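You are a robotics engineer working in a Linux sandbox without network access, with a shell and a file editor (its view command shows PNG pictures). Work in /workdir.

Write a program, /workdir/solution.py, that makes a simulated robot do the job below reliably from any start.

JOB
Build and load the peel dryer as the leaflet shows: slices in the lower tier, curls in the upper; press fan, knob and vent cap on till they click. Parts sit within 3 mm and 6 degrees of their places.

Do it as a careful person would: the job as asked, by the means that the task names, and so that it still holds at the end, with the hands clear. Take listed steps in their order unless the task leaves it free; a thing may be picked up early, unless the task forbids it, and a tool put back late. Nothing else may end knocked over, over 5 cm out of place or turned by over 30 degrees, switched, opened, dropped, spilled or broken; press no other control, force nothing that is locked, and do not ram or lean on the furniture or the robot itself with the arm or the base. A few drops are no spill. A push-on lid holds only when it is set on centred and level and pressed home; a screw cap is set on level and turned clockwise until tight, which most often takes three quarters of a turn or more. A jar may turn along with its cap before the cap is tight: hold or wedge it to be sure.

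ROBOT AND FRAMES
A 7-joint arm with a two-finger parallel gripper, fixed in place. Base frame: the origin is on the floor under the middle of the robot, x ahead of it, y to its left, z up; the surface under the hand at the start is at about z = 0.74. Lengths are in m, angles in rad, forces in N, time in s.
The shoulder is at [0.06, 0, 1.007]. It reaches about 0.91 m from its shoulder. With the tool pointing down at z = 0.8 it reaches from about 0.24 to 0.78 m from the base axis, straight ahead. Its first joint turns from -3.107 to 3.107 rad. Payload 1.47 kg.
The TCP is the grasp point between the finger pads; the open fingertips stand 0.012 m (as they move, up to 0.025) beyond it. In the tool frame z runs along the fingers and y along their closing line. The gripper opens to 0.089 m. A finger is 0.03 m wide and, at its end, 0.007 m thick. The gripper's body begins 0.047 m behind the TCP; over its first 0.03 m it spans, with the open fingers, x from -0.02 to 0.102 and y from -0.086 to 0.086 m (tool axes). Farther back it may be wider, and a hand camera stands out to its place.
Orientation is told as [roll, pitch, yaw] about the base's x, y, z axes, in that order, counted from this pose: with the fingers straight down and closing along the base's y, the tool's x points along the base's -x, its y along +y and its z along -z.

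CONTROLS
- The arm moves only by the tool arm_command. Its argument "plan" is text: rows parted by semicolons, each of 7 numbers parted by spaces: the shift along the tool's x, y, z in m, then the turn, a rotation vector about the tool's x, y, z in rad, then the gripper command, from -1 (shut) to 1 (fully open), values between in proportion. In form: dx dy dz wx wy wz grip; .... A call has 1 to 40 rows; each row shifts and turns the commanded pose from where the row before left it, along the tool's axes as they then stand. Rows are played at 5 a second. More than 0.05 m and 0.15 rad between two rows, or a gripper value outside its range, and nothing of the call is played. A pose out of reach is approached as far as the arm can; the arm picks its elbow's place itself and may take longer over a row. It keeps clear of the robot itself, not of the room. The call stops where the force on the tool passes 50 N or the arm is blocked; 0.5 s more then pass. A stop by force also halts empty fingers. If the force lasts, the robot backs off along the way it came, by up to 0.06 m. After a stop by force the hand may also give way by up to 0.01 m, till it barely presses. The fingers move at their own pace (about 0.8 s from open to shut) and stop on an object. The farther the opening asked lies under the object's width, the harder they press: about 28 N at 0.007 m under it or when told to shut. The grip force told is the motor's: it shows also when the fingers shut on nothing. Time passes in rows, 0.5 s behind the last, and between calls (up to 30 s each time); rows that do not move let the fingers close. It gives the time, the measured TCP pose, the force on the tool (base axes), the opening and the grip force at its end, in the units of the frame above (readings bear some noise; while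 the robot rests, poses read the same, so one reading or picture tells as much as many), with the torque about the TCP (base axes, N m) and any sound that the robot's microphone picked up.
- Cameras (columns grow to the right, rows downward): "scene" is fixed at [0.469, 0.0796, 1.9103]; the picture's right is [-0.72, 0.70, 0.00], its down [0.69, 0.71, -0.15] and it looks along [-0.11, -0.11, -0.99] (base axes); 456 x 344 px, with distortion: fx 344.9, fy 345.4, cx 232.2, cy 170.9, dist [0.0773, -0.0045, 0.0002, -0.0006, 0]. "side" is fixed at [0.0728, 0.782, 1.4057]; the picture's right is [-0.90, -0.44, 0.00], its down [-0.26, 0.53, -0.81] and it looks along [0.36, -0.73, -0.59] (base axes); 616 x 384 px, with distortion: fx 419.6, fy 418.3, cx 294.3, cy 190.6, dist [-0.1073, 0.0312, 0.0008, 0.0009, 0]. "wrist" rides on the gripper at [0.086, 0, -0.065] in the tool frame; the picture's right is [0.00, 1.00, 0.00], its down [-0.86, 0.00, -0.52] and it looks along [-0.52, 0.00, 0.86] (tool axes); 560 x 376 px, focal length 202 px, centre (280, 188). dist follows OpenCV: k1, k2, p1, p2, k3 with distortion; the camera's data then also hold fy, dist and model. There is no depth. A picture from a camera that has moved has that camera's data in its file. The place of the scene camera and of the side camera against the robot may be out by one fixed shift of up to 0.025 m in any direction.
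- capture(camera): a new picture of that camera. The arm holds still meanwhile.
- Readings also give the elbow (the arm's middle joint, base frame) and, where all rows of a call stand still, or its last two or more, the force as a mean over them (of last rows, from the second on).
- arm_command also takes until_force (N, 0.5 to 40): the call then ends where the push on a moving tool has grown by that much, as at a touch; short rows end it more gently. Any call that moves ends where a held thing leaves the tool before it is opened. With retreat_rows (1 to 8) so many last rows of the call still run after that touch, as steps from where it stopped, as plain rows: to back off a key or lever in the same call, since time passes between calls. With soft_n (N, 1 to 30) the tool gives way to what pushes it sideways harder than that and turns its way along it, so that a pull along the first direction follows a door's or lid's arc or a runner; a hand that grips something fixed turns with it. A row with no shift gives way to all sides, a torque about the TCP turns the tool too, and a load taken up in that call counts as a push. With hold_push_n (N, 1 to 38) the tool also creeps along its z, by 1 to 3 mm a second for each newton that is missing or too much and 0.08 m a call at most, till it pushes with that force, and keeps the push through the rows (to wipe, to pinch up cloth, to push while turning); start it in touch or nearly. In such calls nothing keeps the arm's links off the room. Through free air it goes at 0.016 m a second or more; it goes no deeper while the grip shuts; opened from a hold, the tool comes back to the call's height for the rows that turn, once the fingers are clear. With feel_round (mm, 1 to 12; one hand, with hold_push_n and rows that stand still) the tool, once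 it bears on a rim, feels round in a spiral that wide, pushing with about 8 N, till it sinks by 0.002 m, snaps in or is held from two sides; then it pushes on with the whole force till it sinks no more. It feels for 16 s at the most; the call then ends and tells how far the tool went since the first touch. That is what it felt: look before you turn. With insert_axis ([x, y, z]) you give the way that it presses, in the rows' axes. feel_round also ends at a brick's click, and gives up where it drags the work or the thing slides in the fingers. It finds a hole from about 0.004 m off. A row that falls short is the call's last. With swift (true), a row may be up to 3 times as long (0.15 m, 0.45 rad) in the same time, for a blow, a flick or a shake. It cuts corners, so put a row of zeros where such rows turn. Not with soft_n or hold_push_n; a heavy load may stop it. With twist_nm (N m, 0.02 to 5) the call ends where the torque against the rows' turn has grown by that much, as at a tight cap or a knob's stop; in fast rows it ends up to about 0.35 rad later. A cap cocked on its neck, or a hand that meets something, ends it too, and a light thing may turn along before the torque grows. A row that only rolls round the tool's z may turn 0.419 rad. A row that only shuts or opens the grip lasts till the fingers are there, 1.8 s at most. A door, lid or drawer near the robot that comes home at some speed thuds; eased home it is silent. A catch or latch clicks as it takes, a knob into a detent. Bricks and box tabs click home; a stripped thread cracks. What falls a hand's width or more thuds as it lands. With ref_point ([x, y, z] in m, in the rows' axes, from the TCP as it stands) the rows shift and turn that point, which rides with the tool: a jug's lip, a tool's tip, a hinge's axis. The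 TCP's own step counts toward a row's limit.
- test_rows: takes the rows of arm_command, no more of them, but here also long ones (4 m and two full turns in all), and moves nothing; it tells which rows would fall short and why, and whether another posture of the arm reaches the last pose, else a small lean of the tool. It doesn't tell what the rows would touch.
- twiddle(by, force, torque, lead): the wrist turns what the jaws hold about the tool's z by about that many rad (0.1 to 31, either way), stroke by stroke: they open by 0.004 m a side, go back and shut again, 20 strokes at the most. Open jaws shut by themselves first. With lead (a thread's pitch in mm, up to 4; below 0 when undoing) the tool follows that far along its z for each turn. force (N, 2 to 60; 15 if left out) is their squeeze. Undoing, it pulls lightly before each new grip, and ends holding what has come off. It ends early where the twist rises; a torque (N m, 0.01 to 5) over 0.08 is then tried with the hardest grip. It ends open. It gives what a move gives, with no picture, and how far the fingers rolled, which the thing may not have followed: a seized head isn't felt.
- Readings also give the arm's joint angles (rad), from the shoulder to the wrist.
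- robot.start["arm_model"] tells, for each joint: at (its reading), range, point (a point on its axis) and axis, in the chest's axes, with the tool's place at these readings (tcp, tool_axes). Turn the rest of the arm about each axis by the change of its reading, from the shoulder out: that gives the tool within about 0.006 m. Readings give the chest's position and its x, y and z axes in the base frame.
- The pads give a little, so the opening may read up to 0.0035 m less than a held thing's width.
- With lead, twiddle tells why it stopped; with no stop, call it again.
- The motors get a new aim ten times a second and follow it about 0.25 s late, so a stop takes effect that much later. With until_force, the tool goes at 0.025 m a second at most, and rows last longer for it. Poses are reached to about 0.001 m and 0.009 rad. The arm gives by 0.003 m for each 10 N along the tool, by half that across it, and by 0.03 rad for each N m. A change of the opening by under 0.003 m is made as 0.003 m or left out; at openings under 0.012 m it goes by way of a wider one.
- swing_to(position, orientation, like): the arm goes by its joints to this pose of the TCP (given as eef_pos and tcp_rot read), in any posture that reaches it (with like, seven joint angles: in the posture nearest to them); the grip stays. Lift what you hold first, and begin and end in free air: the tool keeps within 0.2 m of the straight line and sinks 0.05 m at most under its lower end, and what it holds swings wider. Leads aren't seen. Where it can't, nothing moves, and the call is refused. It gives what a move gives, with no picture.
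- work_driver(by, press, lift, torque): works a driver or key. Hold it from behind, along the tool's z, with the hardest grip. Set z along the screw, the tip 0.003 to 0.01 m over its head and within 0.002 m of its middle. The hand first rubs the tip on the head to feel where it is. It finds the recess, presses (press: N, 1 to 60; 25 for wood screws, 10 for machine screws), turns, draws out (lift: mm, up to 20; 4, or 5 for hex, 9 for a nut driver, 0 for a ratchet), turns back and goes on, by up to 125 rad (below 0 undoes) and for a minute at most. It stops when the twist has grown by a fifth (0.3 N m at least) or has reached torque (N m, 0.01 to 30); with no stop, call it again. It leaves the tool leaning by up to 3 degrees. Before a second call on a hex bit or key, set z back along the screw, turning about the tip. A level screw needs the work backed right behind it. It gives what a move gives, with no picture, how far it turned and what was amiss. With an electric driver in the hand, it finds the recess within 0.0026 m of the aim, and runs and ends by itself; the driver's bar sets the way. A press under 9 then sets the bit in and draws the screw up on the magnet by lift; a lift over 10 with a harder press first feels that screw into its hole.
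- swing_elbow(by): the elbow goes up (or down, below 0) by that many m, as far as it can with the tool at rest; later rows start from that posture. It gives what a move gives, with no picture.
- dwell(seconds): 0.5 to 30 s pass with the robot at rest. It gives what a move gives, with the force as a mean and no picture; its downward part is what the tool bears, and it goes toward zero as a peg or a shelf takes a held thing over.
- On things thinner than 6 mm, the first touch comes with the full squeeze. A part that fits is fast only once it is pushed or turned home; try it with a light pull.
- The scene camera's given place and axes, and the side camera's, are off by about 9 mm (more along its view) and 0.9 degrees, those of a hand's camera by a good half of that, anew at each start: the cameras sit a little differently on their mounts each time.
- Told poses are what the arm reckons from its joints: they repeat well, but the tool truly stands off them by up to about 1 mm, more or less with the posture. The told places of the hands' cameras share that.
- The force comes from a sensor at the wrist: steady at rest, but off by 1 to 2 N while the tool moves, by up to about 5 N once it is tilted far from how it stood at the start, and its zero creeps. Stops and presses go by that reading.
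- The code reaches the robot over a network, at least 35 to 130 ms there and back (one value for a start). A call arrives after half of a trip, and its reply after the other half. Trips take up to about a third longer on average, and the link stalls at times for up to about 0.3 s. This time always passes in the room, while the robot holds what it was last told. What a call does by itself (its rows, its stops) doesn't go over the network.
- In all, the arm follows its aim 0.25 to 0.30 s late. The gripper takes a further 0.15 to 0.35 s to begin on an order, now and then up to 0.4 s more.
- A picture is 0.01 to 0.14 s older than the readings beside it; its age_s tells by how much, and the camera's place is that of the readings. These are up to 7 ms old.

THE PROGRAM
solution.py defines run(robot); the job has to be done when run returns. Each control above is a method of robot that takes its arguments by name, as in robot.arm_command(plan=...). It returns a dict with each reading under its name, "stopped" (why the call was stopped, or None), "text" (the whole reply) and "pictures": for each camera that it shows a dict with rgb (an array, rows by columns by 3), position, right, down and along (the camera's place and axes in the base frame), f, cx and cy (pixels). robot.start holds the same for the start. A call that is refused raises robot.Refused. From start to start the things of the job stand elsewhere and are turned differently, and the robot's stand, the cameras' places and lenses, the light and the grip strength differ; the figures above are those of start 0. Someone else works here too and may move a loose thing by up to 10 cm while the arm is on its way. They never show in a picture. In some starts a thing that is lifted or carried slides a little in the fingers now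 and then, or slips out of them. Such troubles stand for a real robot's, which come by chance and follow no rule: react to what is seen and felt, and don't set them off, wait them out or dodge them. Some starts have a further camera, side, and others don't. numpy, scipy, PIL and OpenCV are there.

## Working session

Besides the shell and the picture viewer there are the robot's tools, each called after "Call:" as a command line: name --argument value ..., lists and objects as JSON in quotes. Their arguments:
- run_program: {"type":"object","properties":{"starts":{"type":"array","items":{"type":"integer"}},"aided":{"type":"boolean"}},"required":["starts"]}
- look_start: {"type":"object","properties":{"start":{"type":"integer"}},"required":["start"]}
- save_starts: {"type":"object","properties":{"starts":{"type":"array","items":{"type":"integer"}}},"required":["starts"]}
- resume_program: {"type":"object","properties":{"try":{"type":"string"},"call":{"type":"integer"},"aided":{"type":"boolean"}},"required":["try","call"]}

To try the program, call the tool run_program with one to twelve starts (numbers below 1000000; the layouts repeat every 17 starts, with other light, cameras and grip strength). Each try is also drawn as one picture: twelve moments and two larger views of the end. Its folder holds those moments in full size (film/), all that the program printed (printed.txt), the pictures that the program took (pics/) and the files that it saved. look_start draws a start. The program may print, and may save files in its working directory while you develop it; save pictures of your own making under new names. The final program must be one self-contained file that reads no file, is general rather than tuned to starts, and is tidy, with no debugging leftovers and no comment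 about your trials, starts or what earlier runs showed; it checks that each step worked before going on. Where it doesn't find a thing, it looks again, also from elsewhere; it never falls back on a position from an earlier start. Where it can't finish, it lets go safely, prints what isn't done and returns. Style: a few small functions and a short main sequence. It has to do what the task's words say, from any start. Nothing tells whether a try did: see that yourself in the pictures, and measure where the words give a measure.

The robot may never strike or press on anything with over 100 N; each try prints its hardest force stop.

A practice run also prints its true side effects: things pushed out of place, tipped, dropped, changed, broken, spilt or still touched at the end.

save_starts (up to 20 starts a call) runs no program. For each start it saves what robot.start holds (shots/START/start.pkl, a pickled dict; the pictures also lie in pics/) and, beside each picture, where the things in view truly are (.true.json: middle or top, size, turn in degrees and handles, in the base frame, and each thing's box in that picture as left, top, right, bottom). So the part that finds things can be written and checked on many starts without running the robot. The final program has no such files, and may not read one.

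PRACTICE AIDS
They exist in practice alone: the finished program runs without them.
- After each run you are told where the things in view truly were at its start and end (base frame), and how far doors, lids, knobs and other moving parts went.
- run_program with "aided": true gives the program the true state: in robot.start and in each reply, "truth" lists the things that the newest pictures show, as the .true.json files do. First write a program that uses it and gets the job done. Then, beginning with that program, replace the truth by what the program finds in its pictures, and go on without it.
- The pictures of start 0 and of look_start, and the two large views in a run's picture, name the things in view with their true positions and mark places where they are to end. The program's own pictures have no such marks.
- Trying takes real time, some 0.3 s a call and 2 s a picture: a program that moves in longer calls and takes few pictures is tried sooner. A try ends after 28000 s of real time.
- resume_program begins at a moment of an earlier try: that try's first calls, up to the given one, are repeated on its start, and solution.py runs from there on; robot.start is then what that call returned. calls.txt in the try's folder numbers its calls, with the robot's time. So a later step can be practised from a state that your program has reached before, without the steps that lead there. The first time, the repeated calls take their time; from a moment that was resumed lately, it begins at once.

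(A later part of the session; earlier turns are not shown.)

```bash
cd /workdir && ls && wc -l src/*.py && cat src/a_geo.py src/b_kinds.py
```

```text
arm0.py
bench_at.py
build.sh
cal.pkl
cal0.pkl
cal3.pkl
data.py
debug.py
dev.py
drops.py
edge.py
exp_head.py
kin.py
last.sh
lib.py
m1.py
m3.py
m5.py
mkcal.py
montage.py
mv.py
old
pics
prof.py
r5.py
resume.py
runs
shots
show.py
solution.py
src
start0
step.sh
survey.pkl
t.py
t2.py
t3.py
t4.py
v
x.py
x0.py
  161 src/a_geo.py
  152 src/b_kinds.py
  193 src/c_vision.py
   32 src/d_world.py
  132 src/e_arm.py
  183 src/f_bench.py
  390 src/g_job.py
 1243 total
"""Builds and loads the peel dryer, guided by the hand camera and by touch.

Lengths are in mm. A pose is a 4x4 matrix. The hand's frame has z up along the fingers, y along their closing
line and the camera on its -x side; a part's frame lies at the middle of its underside.
"""
from contextlib import suppress
from copy import copy
from dataclasses import dataclass, field
from itertools import islice, product

import cv2
import numpy as np
from numpy import pi, radians
from numpy.linalg import inv, norm
from scipy.optimize import least_squares
from scipy.spatial.transform import Rotation

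TABLE = 740.0
SHOULDER = np.array([60.0, 0.0])


class Trouble(Exception):
    """A step did not work."""


# ---------------------------------------------------------------- geometry

def pose(x=0.0, y=0.0, z=0.0, roll=0.0, pitch=0.0, yaw=0.0):
    T = np.eye(4)
    T[:3, :3] = Rotation.from_euler("xyz", [roll, pitch, yaw]).as_matrix()
    T[:3, 3] = x, y, z
    return T


def numbers(T):
    """The six arguments of pose() that give T."""
    return np.r_[T[:3, 3], Rotation.from_matrix(T[:3, :3]).as_euler("xyz")]


def apply(T, points):
    return np.asarray(points, float) @ T[:3, :3].T + T[:3, 3]


def bearing(T):
    return np.arctan2(T[1, 3] - SHOULDER[1], T[0, 3] - SHOULDER[0])


def angle(A, B):
    return Rotation.from_matrix(A[:3, :3].T @ B[:3, :3]).magnitude()


def apart(A, B):
    return norm(A[:2, 3] - B[:2, 3])


def distance(A, B):
    return norm(A[:3, 3] - B[:3, 3])


def twist(A, B):
    """The shift and the rotation vector that lead from A to B, in A's axes."""
    change = inv(A) @ B
    return np.r_[change[:3, 3], Rotation.from_matrix(change[:3, :3]).as_rotvec()]


def between(A, B, pace):
    """Poses on the straight way from A to B, at most pace mm apart, without A."""
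    change, poses = twist(A, B), []
    count = int(max(distance(A, B) / pace, angle(A, B) / min(0.05, pace / 80))) + 1
    for k in range(1, count + 1):
        T = pose(*change[:3] * k / count)
        T[:3, :3] = Rotation.from_rotvec(change[3:] * k / count).as_matrix()
        poses.append(A @ T)
    return poses


def leaning(T, tilts, count):
    """T tilted about its point 10 mm up, by each of the tilts in count directions."""
    return [T @ pose(z=10, roll=tilt * np.cos(a), pitch=tilt * np.sin(a)) @ pose(z=-10)
            for tilt in tilts for a in np.arange(count) * 2 * pi / count]


def levelled(T):
    return pose(*apply(T, [0, 0, 10]), yaw=numbers(T)[5]) @ pose(z=-10)


def line(a, b, count=16):
    """Points along an edge, each followed by the edge's direction."""
    a, b = np.array(a, float), np.array(b, float)
    return np.c_[np.linspace(a, b, count + 2)[1:-1], np.tile((b - a) / norm(b - a), (count, 1))]


def frame(x, y, z):
    corners = [(x, y, z), (-x, y, z), (-x, -y, z), (x, -y, z)]
    return np.vstack([line(a, b, int(np.clip(norm(np.subtract(a, b)) / 4, 7, 24)))
                      for a, b in zip(corners, corners[1:] + corners[:1])])


def circle(radius, z, count=40):
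    a = np.arange(count) * 2 * pi / count
    return np.c_[radius * np.cos(a), radius * np.sin(a), z + 0 * a, -np.sin(a), np.cos(a), 0 * a]


def box(x0, x1, y0, y1, z0, z1):
    """A convex solid: rows of planes that are negative inside."""
    return np.c_[np.vstack([np.eye(3), -np.eye(3)]), [-x1, -y1, -z1, x0, y0, z0]]


def drum(radius, z0, z1):
    return np.vstack([np.c_[circle(1, 0, 16)[:, :3], np.full(16, -radius)], [0, 0, 1, -z1], [0, 0, -1, z0]])


def walls(outer, inner, z0, z1):
    return [box(inner, outer, -outer, outer, z0, z1) @ pose(yaw=k * pi / 2) for k in range(4)]


def moved(solids, T):
    back = inv(T)
    return [solid @ back for solid in solids]


def clearance(points, solids):
    return min((s[:, :3] @ points.T + s[:, 3:]).max(axis=0).min() for s in solids)


def hidden(points, eye, solids):
    """Which points the solids hide from the eye."""
    found = np.zeros(len(points), bool)
    for s in solids:
        here, slope = points @ s[:, :3].T + s[:, 3] + 0.4, (eye - points) @ s[:, :3].T + 1e-9
        enter = np.where(slope < 0, -here / slope, 0).max(axis=1)
        found |= enter < np.where(slope > 0, -here / slope, 1).min(axis=1)
    return found


def fingertip(opening):
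    """How far the fingertips stand beyond the grasp point."""
    return np.sqrt(55 ** 2 - (opening / 2 - 9) ** 2) - 30


def hand_solids(opening):
    """What the fingers hide from the camera."""
    low, half = -fingertip(opening), opening / 2
    finger = [box(-17, 17, half, half + 9, low - 2, 20), box(-17, 17, half, half + 16, low + 5, 45),
              box(-22, 22, half, half + 45, low + 42, 90)]
    return finger + moved(finger, pose(yaw=pi))


def shell(x0, x1, y0, y1, z0, z1, pitch):
    """Points on the faces of a box."""
    axes = [np.linspace(a, b, int((b - a) / pitch) + 2) for a, b in ((x0, x1), (y0, y1), (z0, z1))]
    points = np.array(list(product(*axes)))
    return points[((points == [x0, y0, z0]) | (points == [x1, y1, z1])).any(axis=1)]


def hand_points(opening):
    """Points on the fingers, the gripper's body and the wrist."""
    low, half = -fingertip(opening), opening / 2
    finger = np.vstack([shell(-15, 15, half, half + 7, low, low + 7, 3.5), shell(-15, 15, half, half + 13.3, low + 7, low + 38, 6),
                        shell(-19, 19, half + 8, half + 42, low + 38, 50, 12)])
    return np.vstack([finger, finger * [1, -1, 1], shell(-102, 20, -86, 86, 47, 77, 22), shell(-55, 55, -55, 55, 77, 280, 50)])
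# ---------------------------------------------------------------- the parts

def green(r, g, b):
    return g > 1.15 * np.maximum(r, b)


def blue(r, g, b):
    return (b > 1.4 * r) & (b > 1.15 * g)


def orange(r, g, b):
    return (b < 0.4 * r) & (g < 0.64 * r)


def amber(r, g, b):
    return (b < 0.6 * r) & (g > 0.62 * r) & (g < 0.88 * r) & (r > 0.6)


def yellow(r, g, b):
    return (b < 0.42 * r) & (g > 0.76 * r)


def grey(r, g, b):
    return np.minimum(np.minimum(r, g), b) > 0.7 * np.maximum(np.maximum(r, g), b)


def white(r, g, b):
    return grey(r, g, b) & (g > 0.6)


def dark(r, g, b):
    return grey(r, g, b) & (g < 0.6)


@dataclass(eq=False)
class Kind:
    """A part's looks and shape.

    rings: show only in its silhouette. patch: points of its colour, of which this share must show it.
    period: the turn after which it looks the same, 0 if it is round. tilt: the least tilt that a fit can tell.
    """
    name: str
    edges: list
    solids: list
    colour: object
    patch: np.ndarray
    rings: list = ()
    period: float = 0.0
    count: int = 1
    share: float = 0.8
    tilt: float = 0.14

    def __post_init__(self):
        self.outline = [*self.edges, *self.rings][0]
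        self.edges, self.rings = (np.vstack([np.zeros((0, 6)), *part]) for part in (self.edges, self.rings))
        points = np.vstack([self.edges, self.rings])[:, :3]
        self.radius, self.bounds = norm(points[:, :2], axis=1).max(), np.vstack([points[::3], points[::3] * [1, 1, 0]])
        self.turns = [pose(yaw=yaw) for yaw in np.arange(0, 2 * pi - 0.01, self.period or pi / 12)]


BASE = Kind("base", [np.vstack([frame(70, 70, 72), frame(64, 64, 72)]), frame(58, 58, 20.6)],
            walls(70, 64, 0, 72) + walls(64, 58, 0, 48) + [box(-70, 70, -118, -70, 0, 26), box(70, 86, -29, 29, 0, 36)],
            grey, frame(67, 67, 72), period=pi / 2)
LEAFLET = Kind("leaflet", [line((0, -210, 5), (0, 210, 5), 80), line((0, -210, 5), (153, -210, 260), 40), line((0, 210, 5), (153, 210, 260), 40)],
               [np.vstack([box(0, 200, -210, 210, 0, 260), [-0.857, 0, 0.515, -2.6]])], white, line((12, -200, 5), (12, 200, 5), 40), period=pi)
FILTER = Kind("filter", [frame(4, 25, 54), *(line((x, y, 14), (x, y, 54), 6) for x in (4, -4) for y in (25, -25)),
                         *(line((-3.5, y, 0), (3.5, y, 0), 7) for y in (25, -25))],
              [box(-4, 4, -25, 25, 0, 54)], yellow, frame(1.5, 21, 54), period=pi)
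FALLEN = Kind("fallen filter", [frame(27, 25, 8), frame(27, 25, 0)], [box(-27, 27, -25, 25, 0, 8)], yellow,
              line((20, -18, 8), (20, 18, 8)), period=2 * pi, tilt=0.06)
KNOB = Kind("knob", [circle(12.5, 17)], [drum(13, 0, 17)], orange, np.vstack([circle(3, 17), circle(8, 17)]),
            rings=[circle(12.5, 17), circle(13.6, 0.5)])
FAN = Kind("fan", [circle(29.2, 1.5), circle(8.9, 20.7, 20)], [drum(9, 0, 20.7), drum(28, 0, 1.5)], blue, circle(20, 2))
GUARD = Kind("guard", [frame(63, 63, 3), circle(9, 15.5, 20)], [box(-63, 63, -63, 63, 0, 3), drum(9, 3, 15.5)], dark,
             frame(60, 60, 3), period=pi / 2, tilt=0.03)
TIER = Kind("tier", [np.vstack([frame(70, 70, 40), frame(64, 64, 40)]), circle(8, 30, 20), frame(70, 70, 6)],
            walls(70, 64, 6, 40) + [box(-64, 64, -64, 64, 0, 7), box(-60, 60, -1.5, 1.5, 7, 15), box(-1.5, 1.5, -60, 60, 7, 15), drum(8, 7, 30)],
            green, frame(67, 67, 40), period=pi / 2, count=2, tilt=0.03)
SLICE = Kind("slice", [circle(22.4, 8.2)], [drum(24.5, 0, 8)], amber, np.vstack([circle(8, 8), circle(16, 8)]),
             rings=[circle(24.3, 8), circle(24.3, 0)], count=4)
CURL = Kind("curl", [circle(14.6, 20.3)], [drum(20, 0, 20.3)], orange, circle(18.5, 16),
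            rings=[circle(np.sqrt(20.1 ** 2 - (z - 10.3) ** 2), z) for z in np.linspace(0, 20.6, 5)], count=4, share=0.4, tilt=0.23)
LID = Kind("lid", [frame(70, 70, 9.5), circle(16, 22), circle(12.4, 22)], [box(-70, 70, -70, 70, 0, 9.5), drum(16, 9, 22)], white,
           circle(14.2, 22), period=pi / 2, tilt=0.03)
CAP = Kind("cap", [], [drum(19, 9, 20)], green, circle(14.5, 20), rings=[circle(19, 17.8), circle(19, 9)])
LOOSE = [FILTER, FALLEN, KNOB, FAN, GUARD, TIER, SLICE, CURL, LID, CAP]
HOLDER = [box(-10, 10, -34, 34, 0, 14)]


@dataclass
class Grip:
    """How a part is gripped.

    width: across the grip. tips: height of the fingertips on the part. offsets, spins: the shifts and turns of the
    fingers that may be used. soft: whether it is food. upright: the part's own frame, where it is found lying.
    """
    width: float
    tips: float
    offsets: tuple = (0,)
    spins: tuple = tuple(np.arange(24) * pi / 12)
    soft: bool = False
    upright: np.ndarray = field(default_factory=pose)


GRIPS = {FILTER: Grip(8, 45, spins=(pi / 2, -pi / 2)), FALLEN: Grip(50, 2, (19, -19), (0, pi), upright=pose(-27, 0, 4, pitch=pi / 2)),
         KNOB: Grip(27, 5), FAN: Grip(18, 12), GUARD: Grip(18, 5), TIER: Grip(16, 17.5), LID: Grip(32, 12), CAP: Grip(38, 11),
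         SLICE: Grip(49, 1.5, (11, -11), soft=True), CURL: Grip(39.5, 6.5, (7, -7), soft=True)}


@dataclass
class Step:
    """Where a part goes.

    seats: places in the base's frame. entry: how far above its seat the part first meets the dryer.
    fall: how far above its seat it is let go. way: the stages by which it is rocked into its opening.
    top: where it is pressed home. clicks: whether it clicks then.
    """
    kind: Kind
    seats: list
    entry: float
    fall: float = 0.0
    way: list = ()
    top: tuple = ()
    clicks: bool = False

    def __post_init__(self):
        self.soft, self.forms = GRIPS[self.kind].soft, (FILTER, FALLEN) if self.kind is FILTER else (self.kind,)


def quarters(z):
    return [pose(x, y, z) for x in (31, -31) for y in (31, -31)]


def rocked(x, y, stages):
    """Poses that lead a part's corner (x, y) in first, from its shift (dx, dy, dz) and the part's tilt in degrees."""
    return [pose(x + dx, y + dy, dz, -radians(roll), radians(pitch)) @ pose(-x, -y) for dx, dy, dz, roll, pitch in stages]


INTO_POCKET = rocked(4, 25, [(-2, -3, 4, 5, 9), (-2, -3, -1.8, 5, 9), (0.8, -3, -2, 5, 9), (0.8, -3, -3, 5, 0),
                             (0.3, 0, -3, 5, 0), (0.3, 0, -3, 0, 0), (0.2, 0, -4.2, 0, 0)])
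INTO_FRAME = rocked(63, 63, [(-3, -3, 5, 4, 4), (-3, -3, -3, 4, 4), (1.3, 1.3, -3, 4, 4), (1.2, 1.2, -3.6, 0, 0), (0, 0, -4.2, 0, 0)])

STEPS = [Step(FILTER, [pose(78.7, 0, 6)], 32, fall=22, way=INTO_POCKET, top=(9.6, 0, 54)),
         Step(KNOB, [pose(38, -97, 27)], 9, top=(0, 0, 17), clicks=True),
         Step(FAN, [pose(z=24.5)], 9.5, top=(0, 0, 21), clicks=True),
         Step(GUARD, [pose(z=48)], 24, way=INTO_FRAME),
         Step(TIER, [pose(z=66)], 6, way=INTO_FRAME),
         Step(SLICE, quarters(73), 9, fall=8),
         Step(TIER, [pose(z=100)], 6, way=INTO_FRAME),
         Step(CURL, quarters(107), 8, fall=3),
         Step(LID, [pose(z=134)], 6, way=INTO_FRAME),
         Step(CAP, [pose(z=148)], 8, top=(0, 0, 20), clicks=True)]
```

```bash
cd /workdir && cat src/c_vision.py src/d_world.py
```

```text
# ---------------------------------------------------------------- seeing

SURE = 0.45
TRUST = 0.75


class Camera:
    """Where the camera sits on the hand, and what white looks like to it."""
    def __init__(self):
        self.mount = pose(-86.35, 0, 64.45, pitch=radians(-31.15)) @ pose(roll=pi, yaw=pi / 2)
        self.white = np.full(3, 0.7, np.float32)


@dataclass(eq=False)
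class Thing:
    kind: Kind
    pose: np.ndarray
    score: float = 1.0

    def solids(self):
        return moved(self.kind.solids, self.pose)


def sample(image, uv):
    uv = uv.astype(np.float32)
    return cv2.remap(image, uv[..., 0], uv[..., 1], cv2.INTER_CUBIC, borderMode=cv2.BORDER_REPLICATE)


def grain(image, faint=0.12):
    """Per pixel, the cosine and sine of twice the edge's direction, fading where the edge is faint."""
    soft = cv2.GaussianBlur(np.log(np.maximum(image, 0) + 0.1), (0, 0), 0.6)
    gx, gy = cv2.Sobel(soft, -1, 1, 0, scale=0.25), cv2.Sobel(soft, -1, 0, 1, scale=0.25)
    xx, xy, yy = (gx * gx).sum(-1), (gx * gy).sum(-1), (gy * gy).sum(-1)
    return np.dstack([yy - xx, -2 * xy]) / (xx + yy + faint ** 2)[..., None]


def doubled(direction):
    angle = 2 * np.arctan2(direction[:, 1], direction[:, 0])
    return np.c_[np.cos(angle), np.sin(angle)]


class View:
    """One picture, with the hand's pose and the solids that may hide things in it."""
    def __init__(self, camera, picture, hand, solids):
        self.camera, self.hand, self.solids = camera, hand, solids
        self.image = picture["rgb"].astype(np.float32) / 255
        self.focal, self.centre = picture["f"], np.array([picture["cx"], picture["cy"]])
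        self.light, self.grain = self.image ** 2.2, grain(self.image)

    def behind(self, solids):
        view = copy(self)
        view.solids = self.solids + solids
        return view

    def in_hand(self, solids):
        view = copy(self)
        view.hand, view.solids = np.eye(4), solids
        return view

    def project(self, points):
        seen = apply(inv(self.hand @ self.camera.mount), points)
        return seen[..., :2] / np.maximum(seen[..., 2:], 1) * self.focal + self.centre

    def inside(self, uv):
        return ((uv > 4) & (uv < np.array(self.image.shape[1::-1]) - 5)).all(axis=-1)

    def colours(self, points):
        return sample(self.image, self.project(points)) / self.camera.white

    def sees(self, points, solids=()):
        eye = (self.hand @ self.camera.mount)[:3, 3]
        return self.inside(self.project(points)) & ~hidden(points, eye, [*self.solids, *solids])

    def tints(self, colour, points):
        """For each of the points that is in sight, whether it has the colour."""
        return colour(*self.colours(points[None])[0].T)[self.sees(points)]

    def trace(self, kind, T):
        """The edge points of a part at T that are in sight, their pixels and their directions."""
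        edges = kind.edges[self.sees(apply(T, kind.edges[:, :3]), moved(kind.solids, T))]
        if len(kind.rings):
            hull = kind.rings[cv2.convexHull(self.project(apply(T, kind.rings[:, :3])).astype(np.float32), returnPoints=False)[:, 0], :3]
            way = np.r_[0, np.cumsum(norm(np.diff(hull, axis=0, append=hull[:1]), axis=1))]
            here, ahead, behind = (np.array([np.interp(np.arange(40) * way[-1] / 40 + shift, way[:-1], c, period=way[-1]) for c in hull.T]).T
                                   for shift in (0, 1.5, -1.5))
            edges = np.vstack([edges, np.c_[here, ahead - behind][self.sees(apply(T, here))]])
        uv = self.project(apply(T, edges[:, :3]))
        along = self.project(apply(T, edges[:, :3] + 0.1 * edges[:, 3:])) - uv
        return edges[:, :3], uv, along / (norm(along, axis=1, keepdims=True) + 1e-9)

    def marks(self, kind, T, window):
        """Edge points of the part, the picture's strongest edge near each, and that edge's normal."""
        points, uv, along = self.trace(kind, T)
        across, steps = along[:, ::-1] * [1, -1], np.arange(-window - 1, window + 1.1, 0.25)
        if not len(uv):
            return points, uv, across
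        probe = uv[:, None] + steps[:, None] * across[:, None]
        profile = sum(sample(self.light, probe + k * along[:, None]) for k in (-1, 0, 1)) / 3
        contrast = norm(profile[:, 6:] - profile[:, :-6], axis=-1)
        middle = contrast[:, 1:-1]
        peaks = np.where((middle >= contrast[:, 2:]) & (middle > contrast[:, :-2]), middle, 0)
        best = (peaks * np.exp(-(steps[4:-4] / window) ** 2)).argmax(axis=1)
        rows = np.arange(len(uv))
        a, b, c = (contrast[rows, best + k] for k in range(3))
        shift = steps[best + 4] + 0.125 * (a - c) / np.minimum(a - 2 * b + c, -1e-6)
        ok = peaks[rows, best] > 0.1 * profile.mean(axis=(1, 2))
        return points[ok], (uv + shift[:, None] * across)[ok], across[ok]

    def search(self, kind, T, span):
        """Likely poses of a part within span of T, in T's plane, the best first."""
        cell = 1.0 if span + kind.radius < 100 else max(2.0, kind.radius / 55)
        size = int(kind.radius / cell) + 2
        axis = np.arange(-int(span / cell) - size, int(span / cell) + size + 1) * cell
        grid = apply(T, np.dstack([*np.meshgrid(axis, axis), np.full((len(axis),) * 2, kind.outline[0, 2])]))
        flat, valid = self.colours(grid), self.inside(self.project(grid))
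        layers = [*np.moveaxis(grain(flat) * valid[..., None], -1, 0), kind.colour(*np.moveaxis(flat, -1, 0)) & valid]

        def response(layer, points, weights):
            kernel = np.zeros((2 * size + 1,) * 2, np.float32)
            np.add.at(kernel, tuple(np.rint(points[:, 1::-1] / cell).astype(int).T + size), weights / len(points))
            return cv2.filter2D(layer.astype(np.float32), -1, kernel, borderType=cv2.BORDER_CONSTANT)

        yaws, scores = np.arange(-kind.period / 2, kind.period / 2 + 1e-6, 2.5 * cell / kind.radius), []
        for yaw in yaws:
            turn = pose(yaw=yaw)
            points, weights = apply(turn, kind.outline[:, :3]), doubled(apply(turn, kind.outline[:, 3:]))
            shape = response(layers[0], points, weights[:, 0]) + response(layers[1], points, weights[:, 1])
            scores.append(shape * np.minimum(0.15 + 2 * response(layers[2], apply(turn, kind.patch[:, :3]), 1), 1))
        best, found = np.max(scores, axis=0), []
        best[np.hypot(*np.meshgrid(axis, axis)) > span] = 0
        while len(found) < kind.count + 2 and best.max() > 0.15:
            row, column = np.unravel_index(best.argmax(), best.shape)
            found.append(T @ pose(axis[column], axis[row], yaw=yaws[np.argmax([s[row, column] for s in scores])]))
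            cv2.circle(best, (int(column), int(row)), size, 0, -1)
        return found


def fit(kind, T, views, slack):
    """Settles a part's pose on its edges; slack tells how far each of the six numbers may be out."""
    x, slack = np.zeros(6), np.asarray(slack, float) + 1e-9
    for window in (4, 3, 2.5, 2, 1.5, 1.5):
        marks = [view.marks(kind, T @ pose(*x), window) for view in views]

        def misses(x):
            at = T @ pose(*x)
            return np.concatenate([((view.project(apply(at, points)) - uv) * across).sum(axis=1)
                                   for view, (points, uv, across) in zip(views, marks)])

        miss, step = misses(x), np.zeros(6)
        J = np.array([misses(x + d) - miss for d in np.eye(6) * 1e-4]).T / 1e-4
        for _ in range(4):
            weighted = J.T / (1 + ((miss + J @ step) * 4 / window) ** 2)
            step = -np.linalg.solve(weighted @ J + np.diag(slack ** -2), weighted @ miss + x * slack ** -2)
        x = x + step
    return T @ pose(*x)


def support(kind, T, views):
    """How well the pictures bear out a part at T, from 0 to 1."""
    votes = []
    for view in views:
        _, uv, along = view.trace(kind, T)
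        if len(uv):
            votes.extend((sample(view.grain, uv[None])[0] * doubled(along)).sum(axis=1))
    return np.sum(votes) / (len(votes) + 0.1 * len(kind.outline))


def likeness(kind, T, views, trust=0.0):
    """The support of the part's edges, scaled down as far as trust where its colour is missing."""
    tints = np.concatenate([view.tints(kind.colour, apply(T, kind.patch[:, :3])) for view in views])
    return support(kind, T, views) * min(1.0, trust + tints.sum() / (kind.share * max(len(tints), 1)))


def settle(kind, T, views, heights=(0,), trust=0.0, tilts=(0.4,)):
    """The best fit near T: level, tried from several heights along the line of sight, or else plainly tilted."""
    def fitted(start, tilt):
        return fit(kind, start, views, [6, 6, 6 if len(views) > 1 else 1, tilt, tilt, 0.1 * bool(kind.period)])

    ray = (views[0].hand @ views[0].camera.mount - T)[:3, 3]
    fits = [fitted(pose(*ray * height / ray[2]) @ levelled(T), 0.002) for height in heights]
    starts = [T] + leaning(levelled(T), () if kind.period else tilts, 6)
    fits += [F for F in (fitted(start, kind.tilt * len(tilts)) for start in starts) if F[2, 2] < np.cos(kind.tilt)]
    things = [Thing(kind, F, likeness(kind, F, views, trust)) for F in fits]
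    return max(things, key=lambda thing: thing.score - 0.03 * (thing.pose[2, 2] < np.cos(kind.tilt)))


def distinct(things):
    """The things that are seen well enough; of those that claim the same place, the best seen."""
    kept = []
    for thing in sorted(things, key=lambda thing: -thing.score):
        if thing.score > SURE and all(apart(thing.pose, other.pose) > min(thing.kind.radius, other.kind.radius) for other in kept):
            kept.append(thing)
    return kept


def nearest_turn(T, like, period):
    """The pose that looks the same as T and is turned most nearly as like is."""
    turn = numbers(inv(T) @ like)[5]
    return T @ pose(yaw=np.round(turn / period) * period if period else turn)


def calibrate(camera, views, base):
    """Finds the camera's true place on the hand from views of the base, and returns the base's pose."""
    marks, mount = [], camera.mount
    for view in views:
        fits = [fit(BASE, T, [view], [9, 9, 9, 0.03, 0.03, 0.1])
                for height in (-14, -7, 0, 7, 14) for T in view.search(BASE, base @ pose(z=height), 30)[:1]]
        best = max(fits, key=lambda T: support(BASE, T, [view]), default=base)
        if support(BASE, best, [view]) > 0.7:
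            marks.append((view, *view.marks(BASE, nearest_turn(best, base, BASE.period), 1.5)))
    if len(marks) < 4:
        raise Trouble("the base is not clearly seen")

    def misses(x):
        camera.mount, at = mount @ pose(*x[:6]), base @ pose(*x[6:])
        return np.concatenate([((view.project(apply(at, points)) - uv) * across).sum(axis=1) for view, points, uv, across in marks]
                              + [x / [6, 6, 9, 0.02, 0.02, 0.02, 50, 50, 0.01, 0.001, 0.001, 0.2]])

    x = least_squares(misses, np.zeros(12), x_scale="jac", loss="soft_l1", f_scale=0.4).x
    camera.mount, base = mount @ pose(*x[:6]), base @ pose(*x[6:])
    rim = np.vstack([view.colours(apply(base, BASE.patch[None, :, :3]))[0] for view, *_ in marks])
    camera.white = camera.white * np.median(rim, axis=0)
    panel = line((-60, -95, 26), (60, -95, 26))[:, :3]
    return max((base @ pose(yaw=k * pi / 2) for k in range(4)),
               key=lambda T: sum(view.tints(white, apply(T, panel)).sum() for view, *_ in marks))
```

```bash
cd /workdir && cat src/e_arm.py src/f_bench.py
```

```text
# ---------------------------------------------------------------- moving

class Arm:
    """The robot's controls in terms of hand poses, with a model of its joints."""
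    TOOL = np.array([-1.0, 1.0, -1.0])

    def __init__(self, robot):
        self.robot, self.asked, self.sounds = robot, 89.0, ""
        self.model = {name: np.array(value, float) for name, value in robot.start["arm_model"].items()}
        self.read(robot.start)
        self.aim = self.hand

    def read(self, reply):
        self.hand = pose(*np.multiply(reply["eef_pos"], 1000), *reply["tcp_rot"])
        self.opening, self.squeeze = reply["opening"] * 1000, reply["grasp_force"]
        self.joints, self.force, self.stopped = np.array(reply["joint angles"]), np.array(reply["force"]), reply.get("stopped") or ""
        self.sounds += str(reply.get("heard") or "")

    def forward(self, joints):
        """The hand's pose at these joint angles, and its Jacobian."""
        R, shift, axes, points = np.eye(3), np.array(self.robot.start["chest position"]), [], []
        for axis, point, turn in zip(self.model["axis"], self.model["point"], joints - self.model["at"]):
            axes.append(R @ axis)
            points.append(R @ point + shift)
            R = R @ cv2.Rodrigues(axis * turn)[0]
            shift = points[-1] - R @ point
        T, tcp = np.eye(4), R @ self.model["tcp"] + shift
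        T[:3, :3], T[:3, 3] = R @ self.model["tool_axes"].T * self.TOOL, tcp * 1000
        return T, np.c_[np.cross(axes, tcp - points), axes].T

    def joints_for(self, T):
        """Joint angles that reach T with the elbow up and the wrist bent, well within their ranges; None if there are none."""
        joints = np.array([bearing(T), 0.3, 0, 2.0, 0, 0.9, (bearing(T) - np.arctan2(-T[0, 1], T[1, 1])) % (2 * pi) - pi])
        for _ in range(15):
            at, J = self.forward(joints)
            miss = np.r_[(T - at)[:3, 3] / 1000, cv2.Rodrigues(T[:3, :3] @ at[:3, :3].T)[0][:, 0]]
            if np.abs(miss).max() < 1e-4:
                low, high = self.model["range"].T + [[0.2], [-0.2]]
                low[[1, 3, 5]] = -0.6, 0.68, 0.25
                return joints if ((joints > low) & (joints < high)).all() else None
            J[:, 2] = 0
            step = np.linalg.solve(J.T @ J + 1e-4 * np.eye(7), J.T @ miss)
            joints = joints + step * min(1, 0.5 / np.abs(step).max())
        return None

    def reaches(self, *poses):
        return all(self.joints_for(T) is not None for T in poses)

    def within_reach(self, poses):
        """A list with the first of the poses that can be reached, if there is one."""
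        return list(islice(filter(self.reaches, poses), 1))

    def holds(self):
        return self.squeeze > 1 and self.opening > 3

    def rest(self):
        """Lets the arm and the fingers come to a stand, and reads them."""
        for _ in range(4):
            before = self.opening
            self.read(self.robot.dwell(seconds=0.5))
            if abs(self.opening - before) < 1:
                break

    def keeps(self):
        """Whether the fingers have the part, after closing by their smallest step if they barely press."""
        self.rest()
        if not self.holds():
            self.grip(self.asked - 3.1)
            self.rest()
        return self.holds()

    def slid(self):
        """Whether the last call ended because the held part stirred in the fingers, though they still have it."""
        stirred = "left the tool" in self.stopped
        if stirred and not self.keeps():
            raise Trouble("the part slipped out of the fingers")
        return stirred

    def arc(self, start, end, pace):
        """The poses that the hand passes on its way by the joints, about pace mm apart."""
        a, b = self.joints if start is self.hand else self.joints_for(start), self.joints_for(end)
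        return [self.forward(joints)[0] for joints in np.linspace(a, b, int(max(distance(start, end), 220 * np.abs(b - a).max()) / pace) + 3)]

    def swing(self, T):
        try:
            self.read(self.robot.swing_to(position=(T[:3, 3] / 1000).tolist(), orientation=numbers(T)[3:].tolist(),
                                          like=self.joints_for(T).tolist()))
            self.aim = self.hand if self.stopped else T
        except self.robot.Refused:
            self.follow(self.arc(self.hand, T, 20)[1:])
        if self.slid():
            self.move(T)
        if self.stopped:
            raise Trouble(f"the arm was stopped: {self.stopped}")

    def play(self, rows, **options):
        grip = self.asked / 44.5 - 1
        self.read(self.robot.arm_command(plan="; ".join(" ".join(f"{x:.6f}" for x in (*row, grip)) for row in rows), **options))
        if self.stopped:
            self.aim = self.hand

    def follow(self, path, **options):
        """Goes through the poses, one a row. Returns whether it got to the last unhindered."""
        while path:
            part = path[:40]
            self.play([twist(A, B) * np.r_[self.TOOL / 1000, self.TOOL] for A, B in zip([self.aim] + part, part)], **options)
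            if self.slid():
                part = part[:1 + np.argmin([distance(T, self.hand) + 100 * angle(T, self.hand) for T in part])]
            elif self.stopped:
                return False
            else:
                self.aim = part[-1]
            path = path[len(part):]
        return True

    def move(self, T, pace=12, **options):
        """Goes straight to T, pace mm a row. Returns whether it got there unhindered."""
        rest, arrived = self.force, self.follow(between(self.aim, T, pace), **options)
        if norm(self.force - rest) < 2.5 and norm(rest) < 6:
            self.aim = pose(*0.25 * (self.hand - self.aim)[:3, 3]) @ self.aim
        return arrived

    def grip(self, opening):
        self.asked = float(np.clip(opening, 0, 89))
        self.play(np.zeros((3, 6)))

    def feel_round(self):
        """Pushes down lightly and circles until the held part sinks."""
        self.play(np.zeros((3, 6)), hold_push_n=9, feel_round=4, insert_axis=(self.hand[2, :3] * -self.TOOL).tolist())
        self.aim = self.hand


# ---------------------------------------------------------------- the bench

class Bench:
    """What is known of the bench: the dryer so far, the loose things, and what the hand holds."""
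    def __init__(self, robot):
        self.arm, self.camera = Arm(robot), Camera()
        self.base, self.built, self.loose, self.leaflet, self.holder = None, [], [], [], []
        self.held, self.grip, self.tried, self.rounds = None, None, [], 0

    def dryer(self, but=None):
        return moved([solid for thing in self.built if thing is not but for solid in thing.solids()], self.base) if self.built else []

    def obstacles(self, but=None):
        return self.dryer() + self.leaflet + self.holder + [solid for thing in self.loose if thing is not but for solid in thing.solids()]

    def look(self):
        self.arm.rest()
        picture = self.arm.robot.capture(camera="wrist")["pictures"]["wrist"]
        near = hand_solids(self.arm.opening) + (self.held.solids() if self.held else [])
        return View(self.camera, picture, self.arm.hand, moved(near, self.arm.hand) + self.leaflet)

    def bulk(self):
        """Points on the hand and on what it holds."""
        held = [apply(self.held.pose, self.held.kind.bounds * [k, k, 1]) for k in (1, 0.65, 0.3)] if self.held else []
        return np.vstack([hand_points(self.arm.opening), *held])

    def travel(self, target):
        """Swings to the target by the lowest route that keeps clear of everything known."""
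        arm, points, solids = self.arm, self.bulk(), self.obstacles() + [box(-2000, 2000, -2000, 2000, 0, TABLE + 8)]

        def raised(T, height):
            return arm.within_reach(pose(-back * np.cos(bearing(T)), -back * np.sin(bearing(T)), max(height - T[2, 3], 0)) @ T
                                    for back in (0, 40, -40, 80, -80, 120, -120, 180, 240))

        def room(route):
            return min(clearance(apply(T, points), solids) for A, B in zip([arm.hand] + route, route) for T in arm.arc(A, B, 20)[1:])

        if not arm.reaches(target):
            raise Trouble("out of reach")
        wanted, best = min(20, 0.7 * min(clearance(apply(T, points), solids) for T in (arm.hand, target))), None
        for height in (0, TABLE + 150, TABLE + 220, TABLE + 290, TABLE + 360):
            route = [via for T in (arm.hand, target) if T[2, 3] < height for via in raised(T, height)] + [target]
            best = max(best or (-np.inf,), (room(route), route), key=lambda option: option[0])
            if best[0] >= wanted:
                break
        if best[0] < min(wanted, 3):
            raise Trouble("no clear way")
        for T in best[1]:
            arm.swing(T)

    def carry(self, target):
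        """Takes the held part to the target steadily and low, so that it is not flung and cannot fall far."""
        arm, points, solids = self.arm, self.bulk(), self.obstacles()

        def lowest(T):
            at = apply(T, points) - [0, 0, T[2, 3]]
            heights = TABLE + np.arange(40, 300, 5) - at[:, 2].min()
            return next((z for z in heights if clearance(at + [0, 0, z], solids) > 12), np.inf)

        path = arm.arc(arm.hand, target, 15) if arm.reaches(target) else []
        needs = np.array([lowest(T) for T in path])
        if path and needs.max() < np.inf:
            needs[[0, -1]] = np.maximum(needs[[0, -1]], [arm.hand[2, 3], target[2, 3]])
            for k, T in enumerate(path):
                T[2, 3] = (needs - 15 * np.maximum(np.abs(np.arange(len(path)) - k) - 1, 0)).max()
            arm.follow(between(arm.aim, path[1], 12) + path[2:] + between(path[-1], target, 12))
        self.travel(target)

    def look_from(self, poses):
        views = []
        for T in poses:
            try:
                self.travel(T)
                views.append(self.look())
            except Trouble:
                continue
        return views

    def overviews(self, azimuth):
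        """Pictures of the whole bench, from other spots in each round."""
        shift, self.rounds = (0, 9, -9)[self.rounds % 3], self.rounds + 1
        spots = [(-32, 440, 0), (-26, 620, 35), (0, 540, 35), (26, 620, 35), (32, 440, 0)]
        return self.look_from(pose(yaw=azimuth + radians(turn + shift)) @ pose(reach, 0, TABLE + 320 + abs(3 * shift), pitch=radians(lean), yaw=pi)
                              for turn, reach, lean in spots)

    def refresh(self, views, span):
        """Brings the list of loose things up to date with what these pictures show."""
        views, found = [view.behind(self.dryer()) for view in views], []
        for thing in self.loose:
            showing = [view for view in views if view.sees(apply(thing.pose, thing.kind.outline[:, :3])).mean() > 0.8]
            if showing:
                anew, score = settle(thing.kind, thing.pose, showing, trust=TRUST), likeness(thing.kind, thing.pose, showing, TRUST)
                thing = anew if anew.score > score + 0.04 else Thing(thing.kind, thing.pose, score)
            found.append(thing)
        for view, kind in product(views, [kind for kind in LOOSE if sum(thing.kind is kind for thing in self.built) < kind.count]):
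            for T in view.search(kind, pose(*apply(view.hand, [-50, 0, 0])[:2], TABLE + 8), span):
                known = any(thing.kind is kind and thing.score > 0.7 and apart(thing.pose, T) < 12 for thing in found)
                if not known and apart(T, self.base) > 70 and likeness(kind, T, [view]) > 0.15:
                    found.append(settle(kind, T, [view] + [other for other in views if other is not view], (0, -8, 7)))
        self.loose = distinct(found)
        self.holder = next((moved(HOLDER, thing.pose) for thing in self.loose if thing.kind is FILTER), self.holder)

    def survey(self):
        self.refresh(self.overviews(np.arctan2(self.base[1, 3], self.base[0, 3])), 400)

    def hunt(self, kinds, spot):
        """Looks from three sides under a spot for a part that may have come to rest at any height and tilt."""
        x, y, z = spot[:3, 3]
        sides = [[pose(x, y, z, pitch=lean, yaw=bearing(spot) + pi) @ pose(yaw=turn) @ pose(0, 0, 130) for lean in (0, 0.3, 0.6, 0.9)]
                 for turn in (-2.1, 0, 2.1)]
        views = [view.behind(self.dryer()) for view in self.look_from(T for side in sides for T in self.arm.within_reach(side))]
        known = [thing.pose for thing in self.loose if thing.kind in kinds] + [self.base @ thing.pose for thing in self.built if thing.kind in kinds]
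        level = [pose(x, y, height) for height in np.arange(TABLE, z + 5, 8)]

        def new(T):
            return all(distance(T, other) > 15 for other in known)

        found = []
        for planes in (level, [T for plane in level[::2] for T in leaning(plane, (0.3, 0.65, 1.0), 8)]):
            starts = [(kind, T) for kind, plane, view in product(kinds, planes, views) for T in view.search(kind, plane, 110) if new(T)]
            starts.sort(key=lambda start: -likeness(*start, views))
            found += [thing for thing in (settle(*start, views) for start in starts[:8]) if new(thing.pose)]
            if any(thing.score > 0.8 for thing in found):
                break
        self.loose += distinct(found)[:1]

    def begin(self):
        """Finds the base, calibrates the camera on it, and finds the leaflet and the parts."""
        start = np.arctan2(self.arm.hand[1, 3], self.arm.hand[0, 3])
        for turn in (0, 0.7, -0.7, 1.4, -1.4):
            first = self.look_from([pose(yaw=start + turn) @ pose(430, 0, TABLE + 390, pitch=radians(15), yaw=pi)])
            found = [settle(BASE, T, first) for view in first for T in view.search(BASE, pose(*view.hand[:2, 3], TABLE), 520)]
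            base = max(found, key=lambda thing: thing.score, default=None)
            if base and base.score > 0.65:
                break
        else:
            raise Trouble("the base was not found")
        x, y, _, _, _, yaw = numbers(base.pose)
        far = self.overviews(np.arctan2(y, x))
        self.find_leaflet(far, pose(x, y, TABLE, yaw=bearing(base.pose)))
        near = self.look_from(pose(x, y, TABLE + height, yaw=bearing(base.pose) + radians(turn)) @ pose(25)
                              for turn, height in ((45, 260), (135, 190), (225, 260), (315, 190)))
        self.base = calibrate(self.camera, near + first + far[::2], pose(x, y, TABLE, yaw=yaw))
        self.built = [Thing(BASE, np.eye(4))]
        self.refresh([view.behind(self.leaflet) for view in first + far], 400)

    def find_leaflet(self, views, near):
        fits = [fit(LEAFLET, T, views, [20, 20, 2, 0.005, 0.02, 0.1]) for view in views for T in view.search(LEAFLET, near, 450)[:2]]
        best = max(fits, key=lambda T: likeness(LEAFLET, T, views), default=None)
        if best is not None and likeness(LEAFLET, best, views) > 0.6:
            self.leaflet = moved(LEAFLET.solids, best)

    def track(self, views):
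        """Measures anew where the dryer stands, by its topmost frame."""
        top = [thing for thing in self.built if thing.kind in (BASE, TIER, LID)][-1]
        kind, was = top.kind, pose(*self.base[:2, 3], TABLE, yaw=numbers(self.base)[5]) @ top.pose
        views, slack = [view.behind(self.dryer(but=top)) for view in views], [5, 5, 0.7, 0.002, 0.002, 0.05]
        T = fit(kind, was, views, slack)
        if likeness(kind, T, views, TRUST) < 0.6:
            starts = [nearest_turn(start, was, kind.period) for view in views for start in view.search(kind, was, 120)]
            T = max([T] + [fit(kind, start, views, slack) for start in starts], key=lambda T: likeness(kind, T, views, TRUST))
        if likeness(kind, T, views, TRUST) < 0.4:
            raise Trouble("the dryer is not clearly seen")
        self.base = T @ inv(top.pose)

    def watch_held(self, view):
        """Measures how the held part sits in the fingers; a slide is believed only where it shows plainly."""
        kind, was, views = self.held.kind, self.held.pose, [view.in_hand(hand_solids(self.arm.opening))]
        if not (self.arm.holds() or self.arm.keeps()):
            raise Trouble(f"the {kind.name} is no longer in the fingers")
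        if kind is FILTER:
            return
        turn, tilt = 0.1 * bool(kind.period), 0.01 if kind.radius > 50 else 0.002
        T = fit(kind, was, views, [2, 2, 0.1, tilt, tilt, turn])
        slid = max((fit(kind, pose(z=-drop) @ was, views, [1.5, 1.5, 4, 0.06, 0.06, turn]) for drop in (0, 3, 6, 9)),
                   key=lambda T: support(kind, T, views))
        if apart(T, was) > 2 or support(kind, slid, views) > support(kind, T, views) + (0.03 if kind.radius > 50 else 0.15):
            T = slid
        elif kind.radius < 50:
            T = pose(0.7 * (was - T)[0, 3]) @ T
        self.held = Thing(kind, T, support(kind, T, views))
```

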